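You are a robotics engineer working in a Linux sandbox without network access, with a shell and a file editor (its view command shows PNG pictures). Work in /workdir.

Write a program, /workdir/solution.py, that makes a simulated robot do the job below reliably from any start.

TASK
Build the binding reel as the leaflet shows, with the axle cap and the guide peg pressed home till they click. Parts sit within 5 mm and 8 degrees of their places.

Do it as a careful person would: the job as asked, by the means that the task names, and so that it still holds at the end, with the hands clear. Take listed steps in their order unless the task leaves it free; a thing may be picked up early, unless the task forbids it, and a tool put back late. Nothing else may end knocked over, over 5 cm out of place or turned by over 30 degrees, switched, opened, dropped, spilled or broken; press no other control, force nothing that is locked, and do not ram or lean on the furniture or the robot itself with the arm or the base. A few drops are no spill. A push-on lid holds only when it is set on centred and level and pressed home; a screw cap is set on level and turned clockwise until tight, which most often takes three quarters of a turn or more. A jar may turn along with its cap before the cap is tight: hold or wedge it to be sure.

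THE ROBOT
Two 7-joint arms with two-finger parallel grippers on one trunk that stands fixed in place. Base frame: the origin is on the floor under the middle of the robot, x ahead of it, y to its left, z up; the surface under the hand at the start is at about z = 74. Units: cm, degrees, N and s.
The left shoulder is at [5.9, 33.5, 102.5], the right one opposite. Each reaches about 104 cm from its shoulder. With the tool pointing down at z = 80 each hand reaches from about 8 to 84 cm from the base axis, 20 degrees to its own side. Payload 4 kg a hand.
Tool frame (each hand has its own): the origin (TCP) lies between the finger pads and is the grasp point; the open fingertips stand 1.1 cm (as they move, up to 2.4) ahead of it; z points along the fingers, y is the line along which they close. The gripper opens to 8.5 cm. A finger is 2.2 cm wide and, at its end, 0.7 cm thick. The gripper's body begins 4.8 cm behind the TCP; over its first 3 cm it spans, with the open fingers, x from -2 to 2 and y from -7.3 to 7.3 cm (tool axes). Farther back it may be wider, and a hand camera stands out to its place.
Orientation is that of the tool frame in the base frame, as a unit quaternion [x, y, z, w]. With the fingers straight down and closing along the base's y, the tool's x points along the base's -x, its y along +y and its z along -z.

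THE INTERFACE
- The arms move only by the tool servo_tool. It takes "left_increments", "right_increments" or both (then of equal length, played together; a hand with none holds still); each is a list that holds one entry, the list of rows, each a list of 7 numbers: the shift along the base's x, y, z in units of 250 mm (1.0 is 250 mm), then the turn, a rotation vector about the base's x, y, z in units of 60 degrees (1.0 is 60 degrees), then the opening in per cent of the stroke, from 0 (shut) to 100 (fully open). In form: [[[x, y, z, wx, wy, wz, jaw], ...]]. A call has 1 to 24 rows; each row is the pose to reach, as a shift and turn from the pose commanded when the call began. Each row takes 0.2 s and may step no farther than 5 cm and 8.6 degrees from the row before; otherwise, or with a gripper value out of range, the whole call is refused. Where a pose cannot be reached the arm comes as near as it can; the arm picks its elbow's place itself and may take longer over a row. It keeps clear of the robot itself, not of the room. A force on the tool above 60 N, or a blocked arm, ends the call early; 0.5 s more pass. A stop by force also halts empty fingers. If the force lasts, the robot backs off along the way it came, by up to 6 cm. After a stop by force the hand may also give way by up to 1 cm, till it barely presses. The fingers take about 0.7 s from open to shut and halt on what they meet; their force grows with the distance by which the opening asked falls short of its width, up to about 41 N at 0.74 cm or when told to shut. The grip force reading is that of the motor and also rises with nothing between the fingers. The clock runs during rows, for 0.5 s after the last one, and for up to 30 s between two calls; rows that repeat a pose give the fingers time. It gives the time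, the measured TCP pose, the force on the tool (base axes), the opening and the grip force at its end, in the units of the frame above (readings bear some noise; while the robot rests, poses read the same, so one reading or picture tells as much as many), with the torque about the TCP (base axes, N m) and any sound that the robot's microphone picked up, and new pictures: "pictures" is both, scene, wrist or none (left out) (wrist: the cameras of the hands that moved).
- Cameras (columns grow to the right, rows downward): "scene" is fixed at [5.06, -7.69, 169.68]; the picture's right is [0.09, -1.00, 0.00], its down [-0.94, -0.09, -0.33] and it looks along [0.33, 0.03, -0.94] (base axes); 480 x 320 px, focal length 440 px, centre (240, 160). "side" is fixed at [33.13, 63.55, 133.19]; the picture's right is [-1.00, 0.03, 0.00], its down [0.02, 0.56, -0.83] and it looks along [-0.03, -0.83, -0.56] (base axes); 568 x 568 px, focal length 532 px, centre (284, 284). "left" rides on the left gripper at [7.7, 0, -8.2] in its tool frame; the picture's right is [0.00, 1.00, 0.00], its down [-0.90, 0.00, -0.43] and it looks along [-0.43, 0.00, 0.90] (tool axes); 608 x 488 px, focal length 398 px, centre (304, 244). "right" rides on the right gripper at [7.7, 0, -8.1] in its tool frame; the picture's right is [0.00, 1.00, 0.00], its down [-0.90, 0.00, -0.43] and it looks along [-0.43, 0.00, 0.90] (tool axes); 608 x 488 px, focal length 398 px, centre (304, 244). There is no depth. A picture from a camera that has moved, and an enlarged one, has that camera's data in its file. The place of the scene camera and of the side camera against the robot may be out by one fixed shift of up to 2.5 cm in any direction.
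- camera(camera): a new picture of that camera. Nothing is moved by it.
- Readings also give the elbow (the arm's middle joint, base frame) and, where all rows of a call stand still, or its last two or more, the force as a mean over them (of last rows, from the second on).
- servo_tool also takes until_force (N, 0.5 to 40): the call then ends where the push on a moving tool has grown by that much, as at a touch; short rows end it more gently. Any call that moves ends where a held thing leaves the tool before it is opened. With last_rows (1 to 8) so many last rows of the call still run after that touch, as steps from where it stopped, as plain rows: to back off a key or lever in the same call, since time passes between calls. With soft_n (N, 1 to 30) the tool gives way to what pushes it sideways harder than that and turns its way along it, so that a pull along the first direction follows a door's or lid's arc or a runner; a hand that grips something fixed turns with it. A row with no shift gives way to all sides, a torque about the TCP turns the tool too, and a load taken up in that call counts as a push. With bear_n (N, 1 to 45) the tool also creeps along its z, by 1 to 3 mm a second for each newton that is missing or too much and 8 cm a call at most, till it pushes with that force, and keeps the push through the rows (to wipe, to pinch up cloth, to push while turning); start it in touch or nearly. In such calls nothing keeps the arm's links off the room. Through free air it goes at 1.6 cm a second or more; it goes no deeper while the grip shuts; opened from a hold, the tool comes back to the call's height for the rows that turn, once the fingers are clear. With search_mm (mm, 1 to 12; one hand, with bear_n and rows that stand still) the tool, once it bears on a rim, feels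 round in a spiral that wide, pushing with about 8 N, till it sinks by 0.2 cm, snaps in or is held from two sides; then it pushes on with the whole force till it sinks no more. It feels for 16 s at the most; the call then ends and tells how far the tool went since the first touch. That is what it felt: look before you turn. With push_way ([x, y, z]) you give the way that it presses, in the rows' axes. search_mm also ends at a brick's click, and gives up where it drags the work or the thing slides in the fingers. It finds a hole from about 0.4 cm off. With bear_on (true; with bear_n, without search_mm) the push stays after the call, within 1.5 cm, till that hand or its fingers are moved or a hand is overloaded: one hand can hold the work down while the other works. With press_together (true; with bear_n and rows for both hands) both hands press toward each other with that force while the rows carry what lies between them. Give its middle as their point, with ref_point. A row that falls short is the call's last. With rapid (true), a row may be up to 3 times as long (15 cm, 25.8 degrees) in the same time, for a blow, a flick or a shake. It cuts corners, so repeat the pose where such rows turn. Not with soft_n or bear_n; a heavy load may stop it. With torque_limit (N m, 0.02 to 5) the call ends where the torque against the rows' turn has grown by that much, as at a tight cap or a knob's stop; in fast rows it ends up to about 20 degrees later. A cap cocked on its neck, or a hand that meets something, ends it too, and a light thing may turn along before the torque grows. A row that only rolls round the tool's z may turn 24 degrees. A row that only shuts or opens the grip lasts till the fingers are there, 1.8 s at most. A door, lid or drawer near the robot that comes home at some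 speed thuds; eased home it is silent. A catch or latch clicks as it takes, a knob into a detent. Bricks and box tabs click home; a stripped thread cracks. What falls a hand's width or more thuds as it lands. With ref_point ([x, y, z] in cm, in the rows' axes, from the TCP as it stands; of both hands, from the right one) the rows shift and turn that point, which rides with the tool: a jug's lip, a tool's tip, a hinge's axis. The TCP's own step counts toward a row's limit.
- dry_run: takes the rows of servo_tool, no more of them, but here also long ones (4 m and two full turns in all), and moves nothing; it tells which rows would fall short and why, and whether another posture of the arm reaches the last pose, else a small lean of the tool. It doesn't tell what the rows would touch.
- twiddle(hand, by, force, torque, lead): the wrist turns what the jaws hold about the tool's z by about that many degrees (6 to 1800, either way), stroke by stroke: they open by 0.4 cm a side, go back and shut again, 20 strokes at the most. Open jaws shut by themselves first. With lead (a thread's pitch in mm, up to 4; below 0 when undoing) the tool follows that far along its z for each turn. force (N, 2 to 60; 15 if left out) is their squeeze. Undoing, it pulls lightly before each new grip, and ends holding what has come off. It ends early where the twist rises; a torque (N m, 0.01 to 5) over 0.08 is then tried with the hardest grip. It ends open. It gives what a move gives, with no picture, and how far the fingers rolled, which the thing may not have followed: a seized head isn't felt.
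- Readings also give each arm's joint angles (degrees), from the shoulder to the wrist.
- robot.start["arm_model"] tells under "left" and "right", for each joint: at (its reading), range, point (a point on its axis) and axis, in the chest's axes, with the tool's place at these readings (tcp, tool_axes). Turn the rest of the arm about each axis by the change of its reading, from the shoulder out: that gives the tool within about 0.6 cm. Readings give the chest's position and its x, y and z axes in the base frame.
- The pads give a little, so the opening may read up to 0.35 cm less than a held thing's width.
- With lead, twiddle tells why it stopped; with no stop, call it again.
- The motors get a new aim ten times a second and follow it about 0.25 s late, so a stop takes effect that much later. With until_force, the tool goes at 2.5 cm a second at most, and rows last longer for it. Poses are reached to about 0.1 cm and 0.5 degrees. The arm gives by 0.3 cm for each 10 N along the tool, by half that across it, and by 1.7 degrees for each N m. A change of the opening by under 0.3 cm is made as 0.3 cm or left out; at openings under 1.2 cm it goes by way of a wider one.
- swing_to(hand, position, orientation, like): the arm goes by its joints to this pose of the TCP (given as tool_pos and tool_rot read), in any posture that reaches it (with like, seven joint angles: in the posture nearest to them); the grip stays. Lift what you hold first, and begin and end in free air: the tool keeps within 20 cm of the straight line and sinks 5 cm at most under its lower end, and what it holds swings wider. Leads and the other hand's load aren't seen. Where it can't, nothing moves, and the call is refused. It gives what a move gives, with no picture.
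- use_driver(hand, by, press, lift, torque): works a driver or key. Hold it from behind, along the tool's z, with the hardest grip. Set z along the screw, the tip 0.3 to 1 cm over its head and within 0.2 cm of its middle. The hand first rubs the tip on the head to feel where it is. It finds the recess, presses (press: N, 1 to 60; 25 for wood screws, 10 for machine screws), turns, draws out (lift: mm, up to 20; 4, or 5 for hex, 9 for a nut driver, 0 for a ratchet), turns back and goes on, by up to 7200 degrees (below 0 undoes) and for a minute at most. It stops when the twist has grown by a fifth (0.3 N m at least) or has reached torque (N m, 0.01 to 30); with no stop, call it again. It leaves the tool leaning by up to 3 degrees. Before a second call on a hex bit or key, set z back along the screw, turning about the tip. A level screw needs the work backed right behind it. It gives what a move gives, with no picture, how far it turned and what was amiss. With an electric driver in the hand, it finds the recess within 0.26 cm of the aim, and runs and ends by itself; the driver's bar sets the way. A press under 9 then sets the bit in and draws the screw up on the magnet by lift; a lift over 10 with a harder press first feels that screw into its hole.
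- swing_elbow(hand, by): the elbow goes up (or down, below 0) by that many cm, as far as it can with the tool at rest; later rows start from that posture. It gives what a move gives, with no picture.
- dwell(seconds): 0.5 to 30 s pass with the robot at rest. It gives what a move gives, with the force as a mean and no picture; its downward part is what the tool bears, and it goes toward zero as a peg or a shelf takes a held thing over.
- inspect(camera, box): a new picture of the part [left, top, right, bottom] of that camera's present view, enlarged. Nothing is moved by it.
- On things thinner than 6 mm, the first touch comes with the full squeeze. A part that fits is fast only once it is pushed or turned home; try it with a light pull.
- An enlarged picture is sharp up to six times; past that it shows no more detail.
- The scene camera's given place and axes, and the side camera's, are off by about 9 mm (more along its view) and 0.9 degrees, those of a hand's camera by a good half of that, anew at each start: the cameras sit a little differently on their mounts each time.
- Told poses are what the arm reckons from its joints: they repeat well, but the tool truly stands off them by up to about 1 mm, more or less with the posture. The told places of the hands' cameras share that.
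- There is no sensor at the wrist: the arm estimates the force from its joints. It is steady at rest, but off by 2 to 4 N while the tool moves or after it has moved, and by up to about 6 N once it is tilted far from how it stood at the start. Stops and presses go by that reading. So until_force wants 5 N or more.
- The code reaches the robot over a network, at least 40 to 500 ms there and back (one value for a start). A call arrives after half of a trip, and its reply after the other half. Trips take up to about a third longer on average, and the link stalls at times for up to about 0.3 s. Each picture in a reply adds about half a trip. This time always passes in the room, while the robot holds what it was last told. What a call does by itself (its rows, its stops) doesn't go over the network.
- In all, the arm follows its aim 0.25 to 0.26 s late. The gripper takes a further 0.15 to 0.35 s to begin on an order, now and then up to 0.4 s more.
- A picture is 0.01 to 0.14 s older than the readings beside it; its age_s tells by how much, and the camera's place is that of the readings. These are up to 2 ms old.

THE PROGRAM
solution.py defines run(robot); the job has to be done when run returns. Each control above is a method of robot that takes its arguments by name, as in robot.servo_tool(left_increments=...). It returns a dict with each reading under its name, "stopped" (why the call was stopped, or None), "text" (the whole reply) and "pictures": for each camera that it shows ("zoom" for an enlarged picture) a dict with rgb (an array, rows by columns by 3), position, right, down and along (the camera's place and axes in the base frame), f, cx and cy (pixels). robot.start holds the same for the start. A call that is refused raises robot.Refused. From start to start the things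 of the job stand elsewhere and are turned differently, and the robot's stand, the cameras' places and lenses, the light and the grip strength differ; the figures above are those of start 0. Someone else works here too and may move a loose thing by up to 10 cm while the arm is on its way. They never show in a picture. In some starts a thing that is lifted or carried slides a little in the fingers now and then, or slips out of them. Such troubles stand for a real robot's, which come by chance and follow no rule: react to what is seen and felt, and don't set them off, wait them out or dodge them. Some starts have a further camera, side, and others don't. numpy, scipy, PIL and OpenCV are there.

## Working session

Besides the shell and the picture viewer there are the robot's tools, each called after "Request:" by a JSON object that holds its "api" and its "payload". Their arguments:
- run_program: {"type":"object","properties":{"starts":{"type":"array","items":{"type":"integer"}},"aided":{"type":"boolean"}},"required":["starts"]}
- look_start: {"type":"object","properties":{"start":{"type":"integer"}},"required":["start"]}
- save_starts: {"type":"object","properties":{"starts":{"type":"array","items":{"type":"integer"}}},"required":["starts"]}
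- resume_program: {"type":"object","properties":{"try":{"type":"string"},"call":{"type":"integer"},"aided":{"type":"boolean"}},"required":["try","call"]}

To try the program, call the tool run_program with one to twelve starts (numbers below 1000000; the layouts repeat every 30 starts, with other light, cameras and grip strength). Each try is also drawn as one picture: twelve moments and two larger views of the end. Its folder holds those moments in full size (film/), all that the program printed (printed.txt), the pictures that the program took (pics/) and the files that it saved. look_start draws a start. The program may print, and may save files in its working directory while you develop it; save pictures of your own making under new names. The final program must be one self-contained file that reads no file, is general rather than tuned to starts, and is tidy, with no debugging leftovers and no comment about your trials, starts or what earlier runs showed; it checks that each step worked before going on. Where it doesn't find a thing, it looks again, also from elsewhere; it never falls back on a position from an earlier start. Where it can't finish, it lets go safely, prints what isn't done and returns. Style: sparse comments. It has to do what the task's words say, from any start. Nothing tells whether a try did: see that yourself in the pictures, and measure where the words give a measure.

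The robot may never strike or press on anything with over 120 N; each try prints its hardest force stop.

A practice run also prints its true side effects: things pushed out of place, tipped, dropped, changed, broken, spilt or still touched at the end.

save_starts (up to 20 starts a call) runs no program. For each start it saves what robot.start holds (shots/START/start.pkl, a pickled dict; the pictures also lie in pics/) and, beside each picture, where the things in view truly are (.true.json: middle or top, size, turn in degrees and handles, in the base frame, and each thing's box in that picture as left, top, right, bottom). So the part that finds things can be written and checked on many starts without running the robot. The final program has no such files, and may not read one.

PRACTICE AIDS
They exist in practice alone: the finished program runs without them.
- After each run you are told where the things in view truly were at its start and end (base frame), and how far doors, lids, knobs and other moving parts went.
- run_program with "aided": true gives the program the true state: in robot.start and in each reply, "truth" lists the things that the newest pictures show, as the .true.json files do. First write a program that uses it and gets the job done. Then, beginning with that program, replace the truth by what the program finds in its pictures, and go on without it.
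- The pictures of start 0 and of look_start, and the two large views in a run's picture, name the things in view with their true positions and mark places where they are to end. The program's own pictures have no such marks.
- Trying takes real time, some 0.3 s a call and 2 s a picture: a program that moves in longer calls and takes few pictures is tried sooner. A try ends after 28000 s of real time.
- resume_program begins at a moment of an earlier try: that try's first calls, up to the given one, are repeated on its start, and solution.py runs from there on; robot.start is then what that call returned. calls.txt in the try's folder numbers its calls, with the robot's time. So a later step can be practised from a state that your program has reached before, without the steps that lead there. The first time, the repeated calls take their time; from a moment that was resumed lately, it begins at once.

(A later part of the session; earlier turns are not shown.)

```bash
cd /workdir; cat src/c_arm.py
```

```text
# ---------------------------------------------------------------- the arms

HANDS = ('left', 'right')
OTHER = {'left': 'right', 'right': 'left'}
SIDE = {'left': -1, 'right': 1}


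class Trouble(Exception):
    """A step has gone wrong."""


def moved(T, by):
    T = T.copy()
    T[:3, 3] += by
    return T


def apart(A, B):
    return norm(A[:3, 3] - B[:3, 3]), norm(turn_of(A @ inv(B)))


def line(A, B, step, turn=7, pivot=(0, 0, 0)):
    """Poses after A up to B, on which the pivot (a point of the tool) goes straight."""
    a, b, swing = put(A, pivot), put(B, pivot), turn_of(B @ inv(A))
    length = norm(b - a) + np.radians(norm(swing)) * norm(pivot)
    count = int(max(length / step, norm(swing) / turn)) + 1
    turned = [(t, pose(turn=swing * t) @ A) for t in np.arange(1, count + 1) / count]
    return [moved(T, a + t * (b - a) - put(T, pivot)) for t, T in turned]


def downward(azimuth, lean):
    """A tool leaning toward the azimuth, with its camera on that side."""
    return spin(Z, azimuth) @ spin(Y, lean) @ spin(X, 180)


def aimed(point, azimuth, lean, distance, roll=0):
    """The tool pose whose camera sees the point from that direction, clear of its own fingers."""
    sight = moved(downward(azimuth, lean), point) @ pose(-Z * distance, Z * roll)
    return sight @ spin(Y, 15.5) @ pose(-CAMERA[:3, 3])


def hand_at(T, opening, margin=0):
    return [(fingers(round(opening, 1)), T, margin), (WRIST, T, margin)]


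def clearance(mine, others, limit=2):
    """The least gap between two lists of (shape, pose, margin), up to a limit."""
    for shape, A, _ in mine:
        for other, B, margin in others:
            rel = inv(B) @ A
            if norm(put(rel, shape.middle) - other.middle) < shape.radius + other.radius + limit + margin:
                gap = other.gap(put(rel, shape.skin), limit + margin)
                limit = shape.gap(put(inv(rel), other.skin), gap) - margin
                if limit < -.3:
                    return limit
    return limit


class Arms:
    """Moves the hands, takes pictures and keeps the latest readings."""

    def __init__(self, robot):
        self.robot, self.clicked, self.held, self.wall = robot, False, None, -np.inf
        self.lenses, self.limbs = {hand: Lens() for hand in HANDS}, {}
        self.read(robot.start)
        self.jaws = dict(self.openings)
        for hand in HANDS:
            model = robot.start['arm_model'][hand]
            points = np.array([model['point'][k] for k in (1, 3, 5)] + [model['tcp']])
            self.limbs[hand] = points[0] + robot.start['chest position'], norm(np.diff(points, axis=0), axis=1)

    def read(self, reply):
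        self.openings, self.forces, self.joints, self.elbows, places, turns = (
            {hand: np.array(reply[f'{hand}_{key}'])[()] for hand in HANDS}
            for key in ('opening', 'wrist_force', 'joint angles', 'elbow', 'tool_pos', 'tool_rot'))
        self.tools = {h: pose(places[h], Rotation.from_quat(turns[h]).as_rotvec(degrees=True)) for h in HANDS}
        self.stopped = reply['stopped'] or ''
        self.clicked |= any(word in str(reply.get('heard')) for word in ('snap', 'click'))

    def call(self, name, **arguments):
        try:
            self.read(getattr(self.robot, name)(**arguments))
        except self.robot.Refused as refusal:
            raise Trouble(f'{name} was refused: {refusal}')
        if self.held and ('left the tool' in self.stopped or self.openings[self.held.hand] < self.held.least):
            self.let_slip()

    def let_slip(self):
        raise NotImplementedError

    def rows(self, paths):
        rows = {}
        for hand, path in paths.items():
            now, jaw = self.tools[hand], np.clip(self.jaws[hand] / 8.5 * 100, 0, 100)
            rows[f'{hand}_increments'] = [[np.r_[(T - now)[:3, 3] / 25, turn_of(T @ inv(now)) / 60, jaw].tolist()
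                                           for T in path]]
        return rows

    def servo(self, paths, **options):
        self.call('servo_tool', **self.rows(paths), **options)

    def reaches(self, hand, path):
        try:
            return 'would fall short' not in self.robot.dry_run(**self.rows({hand: path[::-len(path) // 12][::-1]}))['text']
        except self.robot.Refused:
            return True

    def follow(self, hand, path, **options):
        """Follows a path; gives False if it ended at a touch that was asked for."""
        count = 20 if options else 12
        for first in range(0, len(path), count):
            part = path[first:first + count]
            self.servo({hand: part}, **options)
            if options and self.stopped:
                return False
            distance, turn = apart(self.tools[hand], part[-1])
            if self.stopped or distance > .8 or turn > 3:
                raise Trouble(f'the {hand} hand fell short of its way. {self.stopped}')
            if self.elbows[hand][1] < min(self.wall + 6, self.posture(hand, part[-1])[1][1] - 4) and not options:
                self.call('swing_elbow', hand=hand, by=8)
        return True

    def move(self, hand, goal, step=2, **options):
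        return self.follow(hand, line(self.tools[hand], goal, step), **options)

    def shift(self, hand, by, step=2, **options):
        return self.move(hand, moved(self.tools[hand], by), step, **options)

    def settle(self, hand, goal, point, way, within):
        """Moves till a point of the tool is right in line with its place, in spite of the joints' friction."""
        self.follow(hand, line(self.tools[hand], goal, 1, 4, point))
        for attempt in range(12):
            now = self.tools[hand]
            miss = put(goal, point) - put(now, point)
            if apart(now, goal)[1] > .5 and attempt < 4:
                self.move(hand, goal)
            elif norm(np.cross(miss, way)) > within * (1 + attempt / 12) or abs(miss @ way) > .1:
                self.shift(hand, miss * .7)
            else:
                break

    def set_jaw(self, hand, opening):
        if abs(self.jaws[hand] - opening) > .05:
            self.jaws[hand] = opening
            self.servo({hand: [self.tools[hand]]})

    def posture(self, hand, T):
        """Joint angles, elbow and wrist, with the elbow at its highest."""
        shoulder, (upper, fore, palm) = self.limbs[hand]
        wrist = T[:3, 3] - palm * T[:3, 2]
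        reach = wrist - shoulder
        span = norm(reach)
        azimuth = np.arctan2(reach[1], reach[0])
        bend, inner, slope = np.arccos(np.clip([(span ** 2 - upper ** 2 - fore ** 2) / (2 * upper * fore),
                                                (span ** 2 + upper ** 2 - fore ** 2) / (2 * upper * span),
                                                reach[2] / span], -1, 1))
        lift, out = slope - inner, np.array([np.cos(azimuth), np.sin(azimuth), 0])
        c, s = np.cos(lift + bend), np.sin(lift + bend)
        M = np.array([c * out - s * Z, [-out[1], out[0], 0], s * out + c * Z]) @ T[:3, :3]
        side = SIDE[hand]
        joints = np.degrees([side * azimuth, lift, 0, bend, -side * np.arctan2(M[1, 2], M[0, 2]),
                             np.arccos(np.clip(M[2, 2], -1, 1)), -side * np.arctan2(-M[2, 1], M[2, 0])])
        return joints, shoulder + upper * (np.sin(lift) * out + np.cos(lift) * Z), wrist

    def tool_at(self, hand, joints):
        shoulder, (upper, fore, palm) = self.limbs[hand]
        side = SIDE[hand]
        return (pose(shoulder, Z * side * joints[0]) @ spin(Y, joints[1]) @ spin(Z, -side * joints[2])
                @ pose(Z * upper, Y * joints[3]) @ pose(Z * fore, Z * -side * joints[4]) @ spin(Y, joints[5])
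                @ pose(Z * palm, Z * (180 - side * joints[6])))

    def strain(self, hand, T, leeway=0):
        """How awkward a pose is; infinite near the joints' ends, the trunk or the wall at the right."""
        joints, elbow, wrist = self.posture(hand, T)
        lean = angle(T[:3, 2], -Z)
        trunk = min(norm(wrist[:2]), norm(put(T, CAMERA[:3, 3])[:2]) + 2) - 22
        wall = min(elbow[1] - min(self.wall, -34), wrist[1] - self.wall - 2)
        spare = min(joints[3] - 22, 2 * (141 - joints[3]), joints[5] - 15, 108 - joints[5], 125 - abs(joints[4]),
                    160 - abs(joints[6]), 78 - lean)
        if spare < -2 * leeway or min(trunk, wall) < -leeway / 2:
            return np.inf
        return (np.maximum([lean / 50, (abs(joints[6]) - 90) / 50, 1 - wall / 8, 1 - trunk / 5, 1 - spare / 20], 0) ** 2).sum()

    def look(self, hand, point=None, size=0):
        """A picture from a hand, enlarged to `size` cm round the point."""
        camera, lens = self.tools[hand] @ CAMERA, self.lenses[hand]
        spot = put(inv(camera @ lens.local), point) if size else -Z
        zoom = min(spot[2] * .6 / size, 5) if size else 0
        if zoom < 1.25:
            reply = self.robot.camera(camera=hand)
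        else:
            whole = self.robot.start['pictures'][hand]
            centre = np.array([whole['cx'], whole['cy']])
            half = centre / zoom
            middle = np.clip(centre + whole['f'] * spot[:2] / spot[2], half, 2 * centre - half)
            reply = self.robot.inspect(camera=hand, box=np.r_[middle - half, middle + half].astype(int).tolist())
        return View(next(iter(reply['pictures'].values())), lens, hand, self.tools, self.openings)

    def imagine(self, hand, tools, openings):
        """The view that a hand would have with the tools at these poses."""
        camera = tools[hand] @ CAMERA
        picture = dict(self.robot.start['pictures'][hand], position=camera[:3, 3],
                       right=camera[:3, 0], down=camera[:3, 1], along=camera[:3, 2])
        return View(picture, self.lenses[hand], hand, tools, openings)
```

```bash
cd /workdir; cat src/d_bench.py
```

```text
# ---------------------------------------------------------------- the bench

TABLE = 74
HIGH = TABLE + 30
GOOD = .6
LEVEL = np.array([1, 1, 0, 0, 0, 4])

# How the kit is packed: each holder's place on the board and the parts in it.
PACKING = {
    'upright holder': ((22, 8.5, 0), [('upright', pose((x, 0, .4))) for x in (-2.8, 2.8)]),
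    'axle rest': ((19, -7.5, 0), [('axle', pose((-6.85, 0, 6.14)))]),
    'disc holder': ((-21, 8.5, 0), [('disc', pose((x, 0, 4.87))) for x in (2, -2)]),
    'roll rest': ((-20, -7.5, 0), [('roll', pose((-4, 0, 3.55))), ('cap', pose((4, 0, 1.97)))]),
    'peg holder': ((-4, -9.5, 0), [('peg', pose((0, 0, .6)) @ STAND_UP)]),
}
WORK_PLACE = pose((1, 5, 0))

# How far a part may shift and turn where it sits.
PLAY = {'upright': (.03, .02, .06, .2, 1, .4), 'axle': (.25, .03, .03, 4, .4, .4), 'disc': (.2, .03, .05, 0, 2, 2),
        'roll': (.2, .05, .1, 0, 1.5, 1.5), 'cap': (.2, .03, .03, 0, 1.5, 1.5), 'peg': (.2, .02, .02, 0, 1, 1)}


class Bench(Arms):
    """Knows what stands on the table, and finds safe ways and good views among it."""

    def __init__(self, robot):
        super().__init__(robot)
        self.board = Body('board', SHAPES['board'], None, pose((47, 0, TABLE + .8), Z * -90))
        self.base = Body('base', SHAPES['base'], self.board, WORK_PLACE)
        self.things, self.room = [], []

    def on(self, stand):
        return [body for body in self.things if body.parent is stand]

    def middle(self, body):
        return put(body.world(self.tools), body.shape.middle)

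    def obstacles(self, without=()):
        without = [*without, self.held and self.held.part]
        return [(b.shape, b.world(), 0) for b in self.things + self.room if b not in without]

    def loaded(self, hand, T, margin=0):
        """The hand at a pose, with what it holds."""
        shapes = hand_at(T, self.openings[hand], margin)
        if self.held and self.held.hand == hand:
            shapes.append((self.held.part.shape, self.held.part.world({hand: T}), margin))
        return shapes

    def arm_gap(self, hand, T, other_T):
        """The gap between the two forearms, which must not cross."""
        a, b = (np.linspace(*self.posture(h, tool)[1:], 8) for h, tool in ((hand, T), (OTHER[hand], other_T)))
        return min(norm(a[:, None] - b, axis=2).min() - 15, SIDE[hand] * (b - a)[-1, 1] - 5)

    def ways(self, hand, goal):
        """Ways to the goal, low ones first, each as its poses up, across and down."""
        start = self.tools[hand]
        load = self.held.part if self.held and self.held.hand == hand else None
        pivot = put(load.world({hand: np.eye(4)}), load.shape.middle) if load else np.zeros(3)
        a, b = put(start, pivot)[2], put(goal, pivot)[2]
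        step = 2 if load else 3.5
        for rise in (0, 1.5, 3, 4.5, 6, 8, 10, 12, 15, 18, 22, 27):
            level = min(a, b) + rise
            A, B = moved(start, Z * max(level - a, 0)), moved(goal, Z * max(level - b, 0))
            up = line(start, A, step) if level > a + .1 else []
            down = line(B, goal, step) if level > b + .1 else []
            yield up, line(A, B, step, 6, pivot), down
            if apart(A, B)[1] > 20:
                turns = [self.tool_at(hand, q) for q in np.linspace(*(self.posture(hand, T)[0] for T in (A, B)), 6)]
                places = np.linspace(put(A, pivot), put(B, pivot), 6)
                corners = [moved(T, place - put(T, pivot)) for T, place in zip(turns, places)]
                yield up, [T for ends in zip(corners, corners[1:]) for T in line(*ends, step, 6, pivot)], down

    def route(self, hand, goal, mind_other=True):
        other = OTHER[hand]
        things = self.obstacles() + (self.loaded(other, self.tools[other], 1.5) if mind_other else [])
        for up, across, down in self.ways(hand, goal):
            path = up + across + down
            joints = np.array([self.posture(hand, T)[0] for T in [self.tools[hand]] + path])
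            if (abs(np.diff(joints, axis=0)).max() < 35 and max(self.strain(hand, T, 3) for T in path) < np.inf
                    and not (mind_other and min(self.arm_gap(hand, T, self.tools[other]) for T in path) < -1)
                    and all(clearance(self.loaded(hand, T), things, 1) > .9 for T in across)
                    and all(clearance(self.loaded(hand, T), things, .3) > .2 for T in down)
                    and all(clearance(hand_at(T, self.openings[hand]), things, .1) > 0 for T in up)
                    and (not mind_other or self.reaches(hand, path))):
                return path

    def travel(self, hand, goal):
        """Goes to a pose; where the way is barred, an empty hand first makes room or starts afresh."""
        path = self.route(hand, goal)
        for mover in (OTHER[hand], hand)[::1 if path or self.route(hand, goal, False) else -1]:
            if not path and not (self.held and self.held.hand == mover):
                self.park(mover)
                path = self.route(hand, goal)
        if not path:
            raise Trouble(f'the {hand} hand has no free way')
        self.follow(hand, path)

    def swing(self, hand, goal):
        self.call('swing_to', hand=hand, position=goal[:3, 3].tolist(), like=self.posture(hand, goal)[0].tolist(),
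                  orientation=Rotation.from_matrix(goal[:3, :3]).as_quat().tolist())
        if self.stopped:
            raise Trouble(self.stopped)

    def park(self, hand):
        ahead, aside = self.board.local[:2, 3]
        rest = moved(downward(0, 0), (np.clip(ahead - 5, 36, 45), aside - SIDE[hand] * 30, HIGH))
        path = self.route(hand, rest)
        if path:
            return self.follow(hand, path)
        self.shift(hand, Z * max(HIGH - 3 - self.tools[hand][2, 3], 0))
        self.swing(hand, rest)

    def vantage(self, hand, point, distance, merit, visits=()):
        """Takes a free hand to the view of most merit that is clear of the other hand's coming poses."""
        other = OTHER[hand]
        visits = [self.tools[other], *visits]
        blocks = [item for T in visits for item in self.loaded(other, T, 3)] + self.obstacles()
        options = [(self.strain(hand, self.tools[hand], 3) - 2, self.tools[hand])]
        for azimuth, lean, farther in product(range(0, 360, 20), (18, 36, 50, 62), (0, 9)):
            poses = [aimed(point, azimuth, lean, distance + farther, roll) for roll in range(0, 360, 60)]
            options.append(min(((self.strain(hand, T), T) for T in poses), key=lambda option: option[0]))
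        options = [(merit(T) - .12 * strain, T) for strain, T in options if strain < 4
                   and min(self.arm_gap(hand, T, visit) for visit in visits) > 0
                   and clearance(self.loaded(hand, T), blocks, 1.6) > 1.5]
        for _, T in sorted(options, key=lambda option: -option[0])[:12]:
            path = [] if T is self.tools[hand] else self.route(hand, T)
            if path is not None:
                return self.follow(hand, path)
        raise Trouble(f'the {hand} hand finds no view')

    def regard(self, hand, points, distance, unlike=()):
        """A picture that shows most of the points, from a direction unlike those of other views."""
        centre = points.mean(0)

        def merit(T):
            view = self.imagine(hand, {**self.tools, hand: T}, self.openings)
            sight = view.world()[:3, 3] - centre
            novelty = min([angle(sight, v.world()[:3, 3] - centre) for v in unlike] + [55]) / 55
            return (3 * view.shows(points, self.things).mean() + novelty - abs(norm(sight) - distance) / 30
                    - .3 * SIDE[hand] * sight[1] / distance)

        self.set_jaw(hand, 0)
        self.vantage(hand, centre, distance, merit)
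        return self.look(hand, centre, norm(points - centre, axis=1).max() + 2)

    def overlook(self, points, distance, unlike=()):
        """Pictures of the points from both hands."""
        views = []
        for hand in HANDS:
            views.append(self.regard(hand, points, distance, [*unlike, *views]))
        return views

    def find_board(self, views):
        hunt = Hunt(views, self.board.shape, [])
        rim = np.vstack([np.linspace(a, b, 14) for a, b in ((X + Y, X - Y), (-X + Y, -X - Y), (X + Y, Y - X), (X - Y, -X - Y))])
        inside, outside = (np.vstack([rim * (np.array([31, 15.5, 0]) + s * d) for d in (.7, 2.5)]) for s in (-1, 1))

        def score(poses):
            return (hunt.votes(put(poses, inside), 0) - hunt.votes(put(poses, outside), 0)).mean(1) / 2

        merit, self.board.local = hunt.on_level(self.board.local, 25, 20, 3, score)[0]
        return merit > .25

    def survey(self):
        """Finds the board and the kit on it, and learns how the hand cameras sit."""
        for hand in HANDS:
            now = self.tools[hand][:3, 3]
            self.jaws[hand] = 0
            self.shift(hand, (min(44 - now[0], 0), 0, max(HIGH + 5 - now[2], 0)), 3.5)
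        for ahead, distance in ((53, 50), (60, 52), (46, 50)):
            for hand in sorted(HANDS, key=lambda h: abs(self.tools[h][1, 3])):
                self.swing(hand, aimed((ahead, -SIDE[hand] * 19, TABLE), 0, 0, distance))
            views = [self.look(hand) for hand in HANDS]
            if self.find_board(views):
                break
        else:
            raise Trouble('the board is not to be seen')
        for view in views:
            seen = view.chroma(view.smooth(1.2))[view.mask([(self.board.shape, self.board.local)])]
            blue = seen[(abs(seen - COLOURS[BLUE, :2]) < .13).all(1)]
            if len(blue) > 500:
                view.lens.cast = np.median(blue, axis=0) - COLOURS[BLUE, :2]
        self.find_board(views)
        self.things = [self.board, self.base]
        self.room = [Body(name, SHAPES[name], self.board, np.eye(4)) for name in ('table', 'leaflet')]
        self.wall = self.board.local[1, 3] - 44
        for name, (place, parts) in PACKING.items():
            holder = Body(name, SHAPES[name], self.board, pose(place))
            self.things += [holder] + [Body(kind, SHAPES[kind], holder, local) for kind, local in parts]
        mounts = {lens: .5 for lens in self.lenses.values()}
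        Fit(views, self.things, {self.board: (.7, .7, .1, 0, 0, 1), **mounts}, self.things[2:]).run((.25, .12))
        for stand in self.on(self.board):
            if stand is self.base or not self.refit(stand, views, .4):
                self.hunt_stand(stand, views)
        for hand in HANDS:
            for azimuth, lean, distance in ((0, 15, 36), (80, 30, 32), (-80, 15, 28)):
                spot = put(self.board.local, (SIDE[hand] * 11, -1, 0))
                self.travel(hand, aimed(spot, SIDE[hand] * -azimuth, lean, distance))
                views.append(self.look(hand))
            self.park(hand)
        stands = {stand: LEVEL * (.6 if stand is self.base else .25) for stand in self.on(self.board)}
        Fit(views, self.things, {**mounts, self.board: (.3, .3, .2, 0, 0, .5), **stands}, self.things).run((.2, .1))
        self.face_base(views)
        Fit(views, self.things, {**mounts, self.board: (.2, .2, .2, 0, 0, .3), **stands}, self.things).run((.05,))

    def face_base(self, views):
        """Tells the base's two ends apart by its slots."""
        fits, local = [], self.base.local
        for turn in (0, 180):
            self.base.local = local @ spin(Z, turn)
            fits.append(Fit(views, self.things, {self.base: LEVEL * .3}).run())
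        max(fits, key=lambda fit: fit.score).apply()

    def refit(self, stand, views, slack=.25):
        """Fits a thing that stands on the board, with its parts; tells whether it was there."""
        local, parts = stand.local, self.on(stand)
        fit = best_fit(views, self.things, {stand: LEVEL * slack}, parts)
        there = np.average(list(fit.quality.values()), weights=np.array(list(fit.extent.values())) + 1e-6) > GOOD
        stand.local = stand.local if there else local
        return there

    def hunt_stand(self, stand, views):
        """Looks for a holder or the base round the place where it was thought to be."""
        group = [stand] + self.on(stand)
        whole = Shape([(put(inv(stand.world()) @ b.world(), points), colour)
                       for b in group for points, colour in b.shape.solids], pitch=99)
        known = [b for b in self.things[1:] if b not in group]
        local, fits = stand.local, []
        for _, T in Hunt(views, whole, known, self.board).on_level(stand.world(), 14, 180, 3):
            stand.rest_on(self.board, T)
            fits.append(Fit(views, self.things, {stand: LEVEL * .6}, group).run((.2, .1)))
        max(fits, key=lambda fit: fit.score).apply()
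        if stand is self.base:
            self.face_base(views)
        if self.refit(stand, views):
            return True
        stand.local = local
        return False
```

```bash
cd /workdir; cat src/e_job.py
```

```text
# ---------------------------------------------------------------- gripping

Grip = namedtuple('Grip', 'cost tool point width spare short')
Plan = namedtuple('Plan', 'hand grip before after')
Held = namedtuple('Held', 'hand part frame grip least')


def fan(point, width, closing, leans, depths, cost=0., spare=1.5, short=0., rolls=(0,)):
    """Grips from above, leaning about the closing line, whose fingertips reach `depth` past the point."""
    grips = []
    for lean, (rank, depth), sign, roll in product(leans, enumerate(depths), (1, -1), rolls):
        pointing, T = put(spin(closing, lean), -Z), np.eye(4)
        T[:3] = np.c_[np.cross(sign * closing, pointing), sign * closing, pointing,
                      point + pointing * (depth - finger_reach(width))]
        grips.append(Grip(cost + .5 * rank, spin(X, roll) @ T, finger_reach(width) - depth, width, spare, short))
    return grips


SWEEP = (0, 15, -15, 30, -30, 45, -45, 60, -60, 75, -75, 90, -90)
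ROLLS = [spin(X, a) for a in range(0, 360, 15)]
HALF_TURN = [np.eye(4), spin(Z, 180)]
EITHER_WAY = [flip @ roll for flip in HALF_TURN for roll in ROLLS]

# way: how the part goes in; stages: (distance short of home to aim at, distance to go in to).
Kind = namedtuple('Kind', 'hand way stages fine home grips same seats')
KINDS = {
    'upright': Kind('right', -Z, [(2.25, 0)], .04, .15,
                    fan((0, 0, 8.4), 5, Y, SWEEP, (1, .45, .15, -.2)) + fan((0, 0, 9), 1.17, X, SWEEP, (1,), 1.5),
                    HALF_TURN, HALF_TURN),
    'axle': Kind('right', -X, [(12.95, 11.4), (7.5, 5.8), (None, 0)], .05, .2,
                 fan((13.95, 0, 0), 2.1, Y, (15,), (1.4,), short=.45, spare=1.2)
                 + fan((11.3, 0, 0), 1, Y, (0,), (.7, .35), 3, short=2.9, spare=1.2, rolls=range(0, 360, 15)),
                 [spin(X, a) for a in (0, 8, -8, 16, -16)], ROLLS),
    'disc': Kind('left', X, [(.35, 0)], .05, .4, fan((0, 0, 3.9), .64, X, (0,), (.8, .4)), EITHER_WAY, ROLLS),
    'roll': Kind('left', X, [(.35, 0)], .1, .4, fan((0, 0, 0), 5.5, Y, SWEEP, (1.2, .7), spare=2),
                 EITHER_WAY, ROLLS),
    'cap': Kind('left', X, [(.3, 1)], .04, .2, fan((-.3, 0, 0), 2.36, Y, SWEEP[1:], (.7, .35)), ROLLS, ROLLS),
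    'peg': Kind('left', X, [(1.65, .6)], .04, .15, fan((-6.4, 0, 0), 1.8, Y, SWEEP[::2], (1.3, .6, .2)), ROLLS, ROLLS),
    'base': Kind('right', -Z, [], 0, 0, fan((4.75, 0, 2.4), 4.22, X, (0,), (.4,), spare=.55), [np.eye(4)], [np.eye(4)]),
}
STACK = (5.63, 3.7, 1.77, .4)  # middles of disc, roll, disc and cap, from the axle's tip
TIP = np.vstack([slab(.8, (-.7, 0), (.7, 0)), slab(1.1, (-.8, -.3), (.8, -.3), (-1.45, -1.3), (1.45, -1.3))]) + Z * 2.4
IN_HAND = np.array([.35, .04, .35, .6, 4, .6])


class Job(Bench):
    """Puts the parts together in the leaflet's order."""

    def __init__(self, robot):
        super().__init__(robot)
        self.order, self.done, self.spin, self.braced = [], [], np.eye(4), False

    def seat(self, part):
        """Where a part belongs, as the parts before it really stand."""
        base, index = self.base.world(), self.order.index(part)
        if part.name == 'upright':
            return base @ pose((SLOTS[index], 0, .6))
        if part.name == 'peg':
            return base @ pose(PEG_HOLE - Z * 1.4) @ STAND_UP
        inner, outer = (put(upright.world(), Z * BORE_HEIGHT) for upright in self.order[:2])
        if part.name == 'axle':
            along = unit(outer - inner)
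            level = pose(turn=turn_onto(base[:3, 0], along)) @ base
            return moved(level, outer + along * (.75 - SHAFT) - level[:3, 3])
        axle = self.order[2].world()
        level = pose(turn=turn_onto(base[:3, 0], axle[:3, 0])) @ base
        return moved(level, put(axle, X * (STACK[index - 3] - self.offset(self.order[2])[0])) - level[:3, 3])

    def stages(self, part):
        """The stages of going in; for parts on the axle, the aim is taken just off its tip."""
        stages = KINDS[part.name].stages
        if part not in self.order[3:7]:
            return stages
        mouth = STACK[self.order.index(part) - 3] + part.shape.corners[:, 0].max()
        return [(mouth + hover, inside) for hover, inside in stages]

    def offset(self, part):
        """How far the part is short of its seat, how far to the side, and how far turned."""
        kind, rel = KINDS[part.name], inv(self.seat(part)) @ part.world(self.tools)
        short = -rel[:3, 3] @ kind.way
        turn = angle(rel[:3, :3] @ kind.way, kind.way)
        if part.name == 'upright':
            turn = max(turn, 90 - abs(angle(rel[:3, 0], X) - 90))
        return short, norm(rel[:3, 3] + short * kind.way), turn

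    def carrying(self, goal):
        """The tool pose that brings the held part to a goal."""
        return goal @ inv(self.held.part.world({self.held.hand: np.eye(4)}))

    def station(self, part, short):
        return self.carrying(self.seat(part) @ self.spin @ pose(-short * KINDS[part.name].way))

    def plan(self, part, start, goals, strokes, hands=HANDS):
        """The best hand and grip to take a part from a start to one of the goals."""
        kind, things, options = KINDS[part.name], self.obstacles([part]), []
        for hand, grip in product(hands, kind.grips):
            ends = []
            for poses in ([start @ same for same in kind.same], goals):
                tools = [(k, P, P @ grip.tool) for k, P in enumerate(poses)]
                tools = [(self.strain(hand, T), k, P, T) for k, P, T in tools if T[2, 2] < -.2]
                ends.append(sorted([end for end in tools if end[0] < 5], key=lambda end: end[0])[:7])
            for take, give in product(*ends):
                twist = abs(self.posture(hand, take[3])[0] - self.posture(hand, give[3])[0]).max()
                cost = grip.cost + take[0] + give[0] + twist / 150 + 1.5 * (hand != kind.hand)
                options.append((cost, hand, grip, take, give))
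        gaps = {}

        def gap(grip, end, strokes):
            _, _, P, T = end
            key = (T.tobytes(), len(strokes))
            if key not in gaps:
                wide, gaps[key] = grip.width + grip.spare, .6
                trials = [(moved(T, -P[:3, :3] @ kind.way * (d + grip.short * (d == 0))), grip.width) for d in strokes]
                T = trials[0][0] if trials else T
                trials += [(T, grip.width), (T, wide), (T @ pose(-Z * 3), wide), (T @ pose(-Z * 8), wide)]
                for tool, opening in trials:
                    if gaps[key] > .08:
                        gaps[key] = clearance(hand_at(tool, opening), things, gaps[key])
            return gaps[key]

        best = (np.inf, None)
        for cost, hand, grip, take, give in sorted(options, key=lambda option: option[0]):
            if cost > best[0]:
                break
            if gap(grip, take, ()) > .08 and gap(grip, give, strokes) > .08:
                cost += 1.2 - gap(grip, take, ()) / 2 - 1.5 * gap(grip, give, strokes)
                best = min(best, (cost, Plan(hand, grip, take[1], give[1])), key=lambda option: option[0])
        return best[1]

    def take(self, part, plan):
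        """Has a last look at the part from just above, and grips it."""
        hand, grip, kind = plan.hand, plan.grip, KINDS[part.name]
        stand = part if part is self.base else part.parent
        self.set_jaw(hand, grip.width + grip.spare)
        tool = kind.same[plan.before] @ grip.tool
        aim = part.world() @ tool
        self.travel(hand, aim @ pose(-Z * 9))
        view = self.look(hand, self.middle(part), part.shape.radius + 4)
        if not self.refit(stand, [view]) or not self.confirm(part, [view]):
            raise Missing(f'the {part.name} is not where it was')
        goal = part.world() @ tool
        if apart(aim, goal)[0] > 1.5 or apart(aim, goal)[1] > 8:
            raise Trouble(f'the {part.name} has moved')
        self.move(hand, goal @ pose(-Z * 6), 3)
        if not self.move(hand, goal @ pose(-Z * .1), .5, until_force=9):
            self.shift(hand, -goal[:3, 2] * 7)
            raise Missing(f'something is in the way at the {part.name}')
        self.settle(hand, goal, np.zeros(3), goal[:3, 2], .07)
        self.set_jaw(hand, grip.width - 1.3)
        if not -.45 < self.openings[hand] - grip.width < .25:
            self.draw_back(hand, grip)
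            raise Missing(f'the {part.name} was not gripped')
        frame = Body('grip', None, hand, pose(Z * grip.point))
        part.local = inv(frame.world(self.tools)) @ part.world() @ kind.same[plan.before]
        part.parent = frame
        self.held = Held(hand, part, frame, grip, max(grip.width - .8, .2))

    def confirm(self, part, views):
        if part is self.base:
            return True
        fit = Fit(views, self.things, {part: PLAY[part.name]}, [part.parent][:bool(part.parent.shape)]).run()
        return fit.quality[part] > GOOD - .1

    def draw_back(self, hand, grip):
        self.set_jaw(hand, grip.width + grip.spare)
        self.shift(hand, -self.tools[hand][:3, 2] * 7)

    def release(self, onto):
        held, self.held = self.held, None
        held.part.rest_on(onto, held.part.world(self.tools))
        self.draw_back(held.hand, held.grip)

    def let_slip(self):
        held, self.held = self.held, None
        self.lay(held.part, held.part.world(self.tools))
        raise Missing(f'the {held.part.name} slipped from the fingers')

    def lay(self, part, T):
        """Notes a part as lying loose."""
        if part is self.base:
            return part.rest_on(self.board, T)
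        spot = Body('spot', None, self.board, pose(put(inv(self.board.local) @ T, part.shape.middle)))
        part.rest_on(spot, T)

    def slack(self, part, pushed=0.):
        slack = {self.base: np.array([.12 + pushed, .12 + pushed / 3, 0, 0, 0, .4 + 2 * pushed])}
        slack.update({body: np.array(PLAY[body.name]) for body in self.on(self.base)})
        for body in set(slack) & set(self.order[2:7]):
            slack[body][0] += pushed
        if self.held:
            slack[self.held.frame] = IN_HAND
        return slack

    def focus(self, part, short):
        """The middle and size of what has to be seen while a part goes in."""
        P = self.seat(part) @ pose(-short * KINDS[part.name].way)
        centre, size = {'upright': (Z * 3.5, 7.5), 'axle': (X * 4.5, 9), 'disc': (X * 1.5, 6), 'roll': (X * 2, 6),
                        'cap': (X * 2, 5), 'peg': (-X * 2, 5.5)}[part.name]
        return put(P, centre), size

    def watch(self, part):
        """Sets the free hand where its camera best completes that of the working hand."""
        hand, other = self.held.hand, OTHER[self.held.hand]
        hovers = [hover for hover, _ in self.stages(part) if hover]
        visits = [self.station(part, short) for short in (hovers[0] + 1.5, hovers[-1], 0)]
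        visits += [visits[-1] @ pose(-Z * 7)] + line(moved(self.tools[hand], Z * 3), moved(visits[0], Z * 3), 6, 90)
        across = np.eye(3) - np.outer(*[self.seat(part)[:3, :3] @ KINDS[part.name].way] * 2)
        target = self.base if part.name in ('upright', 'peg') else self.order[0 if part.name == 'axle' else 2]

        def merit(T):
            doubts = []
            for hover in hovers:
                tools = {hand: self.station(part, hover), other: T}
                views = [self.imagine(h, tools, self.openings) for h in HANDS]
                fit = Fit(views, self.things, self.slack(part), [part]).forecast()
                doubt = fit.doubt(part, target, part.world(tools)[:3, 3], tools)
                doubts.append(np.trace(across @ doubt @ across) + .2 * np.trace(doubt))
            return -np.log(max(doubts)) / 2

        self.set_jaw(other, 0)
        self.vantage(other, self.focus(part, np.mean(hovers))[0], 29, merit, visits)

    def centre(self, part):
        """Takes a part that has been put in to be in line with its seat."""
        seat = self.seat(part)
        rel = inv(seat) @ part.world()
        turn = Z * 180 * (rel[0, 0] < 0) if part.name == 'upright' else X * roll_of(rel)
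        sag = Z * {'axle': .05, 'disc': .1, 'roll': .33}.get(part.name, 0)
        part.rest_on(self.base, seat @ pose(rel[:3, 3] * abs(KINDS[part.name].way) - sag, turn))

    def measure(self, part, pushed=0.):
        """Fits the part and the assembly in pictures from both hands, if need be from other places."""
        centre, size = self.focus(part, self.offset(part)[0])
        views = [self.look(hand, centre, size) for hand in HANDS]
        for body in self.order:
            if body.parent is self.base:
                self.centre(body)
        for wider, tries, enough in ((1, 1, .8), (2, 3, GOOD), (3, 3, GOOD)):
            if wider == 3:
                for hand in [OTHER[self.held.hand]] if self.held else HANDS:
                    views.append(self.regard(hand, put(part.world(self.tools), part.shape.skin[::8]), 28, views))
            slack = self.slack(part, pushed)
            starts = {frame: frame.local for frame in slack}
            for frame in (self.base, self.held.frame if self.held else part):
                slack[frame] = slack[frame] * wider
            fit = best_fit(views, self.things, slack, [part], (.25, .12, .05)[wider == 1:], tries)
            if (min(fit.quality[part] + .1 * (part.name == 'axle'), fit.quality[self.base]) > enough
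                    and fit.extent[part] > 2 * part.shape.radius):
                return self.offset(part)
            for frame, local in starts.items():
                frame.local = local
        raise Missing(f'the {part.name} is not seen where it should be')

    def align(self, part, hover):
        kind, hand = KINDS[part.name], self.held.hand
        for attempt in range(4):
            if kind.seats is ROLLS:
                self.spin = spin(X, roll_of(inv(self.seat(part)) @ part.world(self.tools)))
            self.settle(hand, self.station(part, hover), part.world({hand: np.eye(4)})[:3, 3], self.way(part), kind.fine * .7)
            short, aside, turn = self.measure(part)
            if max(aside, turn / 20, abs(short - hover) / 5) < kind.fine * (1.2 + attempt / 3):
                return

    def way(self, part):
        return self.seat(part)[:3, :3] @ KINDS[part.name].way

    def insert(self, part):
        hand, grip, stages = self.held.hand, self.held.grip, self.stages(part)
        self.watch(part)
        self.travel(hand, self.station(part, stages[0][0] + 1.8))
        self.watch(part)
        self.measure(part, .1)
        for hover, inside in stages:
            inside = max(inside, grip.short)
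            for attempt in range(4):
                if attempt:
                    self.watch(part)
                if hover:
                    self.align(part, hover)
                if part in self.order[3:7]:
                    self.brace([self.station(part, 0), self.station(part, 0) @ pose(-Z * 7)])
                began = self.offset(part)[0]
                if self.advance(part, inside) < inside + .35:
                    break
                self.shift(hand, -self.way(part) * max((hover or began) + .2 - self.offset(part)[0], .5), .5)
                self.unbrace()
            else:
                raise Trouble(f'the {part.name} does not go in')
        if part.name in ('cap', 'peg'):
            self.snap(part, hand)
        self.release(self.base)
        self.unbrace()

    def brace(self, visits=()):
        """Sets the right hand against the crank, so that the axle cannot be pushed out."""
        axle = self.order[2]
        way, stroke = self.way(axle), max(self.offset(axle)[0], 0)
        self.reach_for(['right'], axle, way, stroke, visits)
        self.shift('right', way * (stroke + .25), .15, until_force=8)
        axle.rest_on(self.base, moved(axle.world(), way * stroke))
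        self.braced = True

    def unbrace(self):
        if self.braced:
            self.braced = False
            self.back_off('right', self.way(self.order[2]))

    def back_off(self, hand, way):
        away = moved(self.tools[hand], -way * 1.5)
        self.follow(hand, line(self.tools[hand], away, 2) + line(away, away @ pose(-Z * 5), 2))

    def advance(self, part, inside):
        """Moves the held part straight in; gives how far it is then short of home."""
        hand, way = self.held.hand, self.way(part)
        stroke = self.offset(part)[0] - inside
        if way[2] > -.5:
            if self.shift(hand, way * min(stroke, 1.2), .15, until_force=8) and stroke > 1.2:
                self.shift(hand, way * (self.offset(part)[0] - inside), .3, until_force=8)
            return self.measure(part, .1 if self.braced else .5)[0]
        self.shift(hand, way * (stroke + .1), .12, until_force=7)
        if self.offset(part)[0] > inside + .5:
            self.servo({hand: [self.tools[hand]]}, bear_n=10, search_mm=3)
            if self.offset(part)[0] < stroke + inside - .5:
                self.shift(hand, way * max(self.offset(part)[0] - inside + .1, 0), .12, until_force=7)
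        return self.measure(part)[0]

    def reach_for(self, hands, part, way, stroke, visits=()):
        """Brings a hand's shut fingertips to 0.3 cm off a part, to push it that way; gives the hand."""
        point = part.world()[:3, 3] + self.seat(part)[:3, :3] @ {
            'upright': Z * 11.2, 'axle': X * 13.55, 'disc': (-.32, 0, 1.6), 'roll': (-1.6, 0, 1.4), 'cap': -X,
            'peg': -X * 7.2}[part.name]
        if way[2] < -.5:
            poses = [downward(azimuth, lean) for azimuth in range(0, 360, 30) for lean in (0, 15, -15)]
        else:
            heading = np.degrees(np.arctan2(-way[1], -way[0]))
            poses = [spin(way, tilt) @ downward(heading, lean) @ spin(Z, roll)
                     for lean, roll, tilt in product((10, 20, 28, 45), range(0, 360, 90), (0, 15, -15))]
        itself, options = [(part.shape, part.world(self.tools), 0)], []
        for hand in hands:
            things = self.obstacles([part]) + [item for T in visits for item in self.loaded(OTHER[hand], T, 1.5)]
            for T in poses:
                ahead = put(T, TIP) @ way
                T = moved(T, point - put(T, TIP[ahead > ahead.max() - .02].mean(0)))
                if self.strain(hand, T) < 4 and clearance(hand_at(moved(T, -way * .8), 0), itself, .6) > .5:
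                    gap = min(clearance(hand_at(moved(T, way * d), 0), things, 2.5) for d in (-2, 0, stroke))
                    room = min([clearance(hand_at(T, 0), self.loaded(OTHER[hand], V), 6) for V in visits] + [6])
                    if gap > .1:
                        options.append((self.strain(hand, T) - 2 * min(gap, .6) - room / 4 + hands.index(hand), hand, T))
        if not options:
            raise Trouble(f'the {part.name} cannot be reached for a push')
        _, hand, T = min(options, key=lambda option: option[0])
        self.set_jaw(hand, 0)
        self.travel(hand, moved(T, -way * 2))
        self.settle(hand, moved(T, -way * .3), Z * 2, way, .07)
        return hand

    def push_home(self, part):
        hands = sorted(HANDS, key=lambda hand: hand != KINDS[part.name].hand)
        way, stroke = self.way(part), self.offset(part)[0]
        if part in self.order[3:7]:
            hands = hands[:1]
            self.brace([moved(downward(0, 0), self.middle(part))])
        hand = self.reach_for(hands, part, way, stroke)
        if part.name in ('cap', 'peg'):
            self.snap(part, hand, .3)
        else:
            self.shift(hand, way * (stroke + .4), .15, until_force=10)
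        part.rest_on(self.base, moved(part.world(), way * stroke))
        self.back_off(hand, way)
        self.unbrace()

    def snap(self, part, hand, gap=0.):
        """Presses the cap or the peg till it clicks; a bracing hand presses back as much."""
        way, stroke = self.way(part), max(self.offset(part)[0], 0) + gap
        ways = {hand: way, 'right': -way} if self.braced else {hand: way}
        began, rest, gone, force = self.tools, self.forces, dict.fromkeys(ways, 0.), 0
        for _ in range(60):
            steps = {h: .08 * (h == hand or force > 4) for h in ways}
            self.servo({h: [moved(self.tools[h], ways[h] * steps[h])] * 2 for h in ways})
            gone = {h: gone[h] + steps[h] for h in ways}
            force = max((rest[h] - self.forces[h]) @ ways[h] for h in ways)
            closed = sum((self.tools[h] - began[h])[:3, 3] @ ways[h] for h in ways)
            if self.clicked or self.stopped or force > 50 or closed > stroke + .8:
                break
        strained = {h: np.clip(gone[h] - (self.tools[h] - began[h])[:3, 3] @ ways[h], 0, 2) for h in ways}
        self.servo({h: [moved(self.tools[h], -ways[h] * strained[h] * k / 4) for k in range(1, 5)] for h in ways})

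    def secure(self, part):
        """Checks a part that has been put in, and pushes it the rest of the way."""
        for _ in range(4):
            short = self.measure(part, .1)[0]
            if short < KINDS[part.name].home + .2 * self.clicked and (self.clicked or part.name not in ('cap', 'peg')):
                return
            self.push_home(part)
        raise Trouble(f'the {part.name} is not home')

    def fetch(self, part):
        kind, seat = KINDS[part.name], self.seat(part)
        hover = self.stages(part)[0][0]
        plan = self.plan(part, part.world(), [seat @ spin for spin in kind.seats], (0, hover / 2, hover + 1.8))
        if not plan:
            raise Trouble(f'there is no grip on the {part.name}')
        self.take(part, plan)
        self.spin, self.clicked = kind.seats[plan.after], False

    def set_base(self):
        """Brings the base to the middle of the board, with its slots to the right."""
        distance, turn = apart(self.base.local, WORK_PLACE)
        if distance < 6 and turn < 15:
            return
        goal = self.board.local @ WORK_PLACE
        plan = self.plan(self.base, self.base.world(), [goal], (0,))
        if not plan:
            raise Trouble('there is no grip on the base')
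        self.take(self.base, plan)
        self.travel(plan.hand, moved(self.carrying(goal), Z * 1.2))
        self.shift(plan.hand, -Z * 1.3, .15, until_force=8)
        self.release(self.board)
        self.base.local = pose((*self.base.local[:2, 3], 0), Z * yaw_of(self.base.local))
        if not self.refit(self.base, [self.look(plan.hand)], .6):
            raise Missing('the base is not where it was set down')

    def mount(self, part):
        if part.name == 'upright' and not self.done:
            self.set_base()
        if not self.held and part.parent is not self.base:
            self.fetch(part)
        if self.held:
            self.insert(part)
        self.secure(part)
        self.done.append(part)

    def build(self):
        self.survey()
        uprights, axle, discs, roll, cap, peg = ([b for b in self.things if b.name == name]
                                                 for name in ('upright', 'axle', 'disc', 'roll', 'cap', 'peg'))
        self.order = uprights + axle + discs[:1] + roll + discs[1:] + cap + peg
        for part in self.order:
            self.mount(part)


class Missing(Trouble):
    """A thing is not where it was thought to be."""


def run(robot):
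    job = Job(robot)
    try:
        job.build()
    except Trouble as trouble:
        print('Not done:', trouble)
        return
    for hand in HANDS:
        job.park(hand)
```

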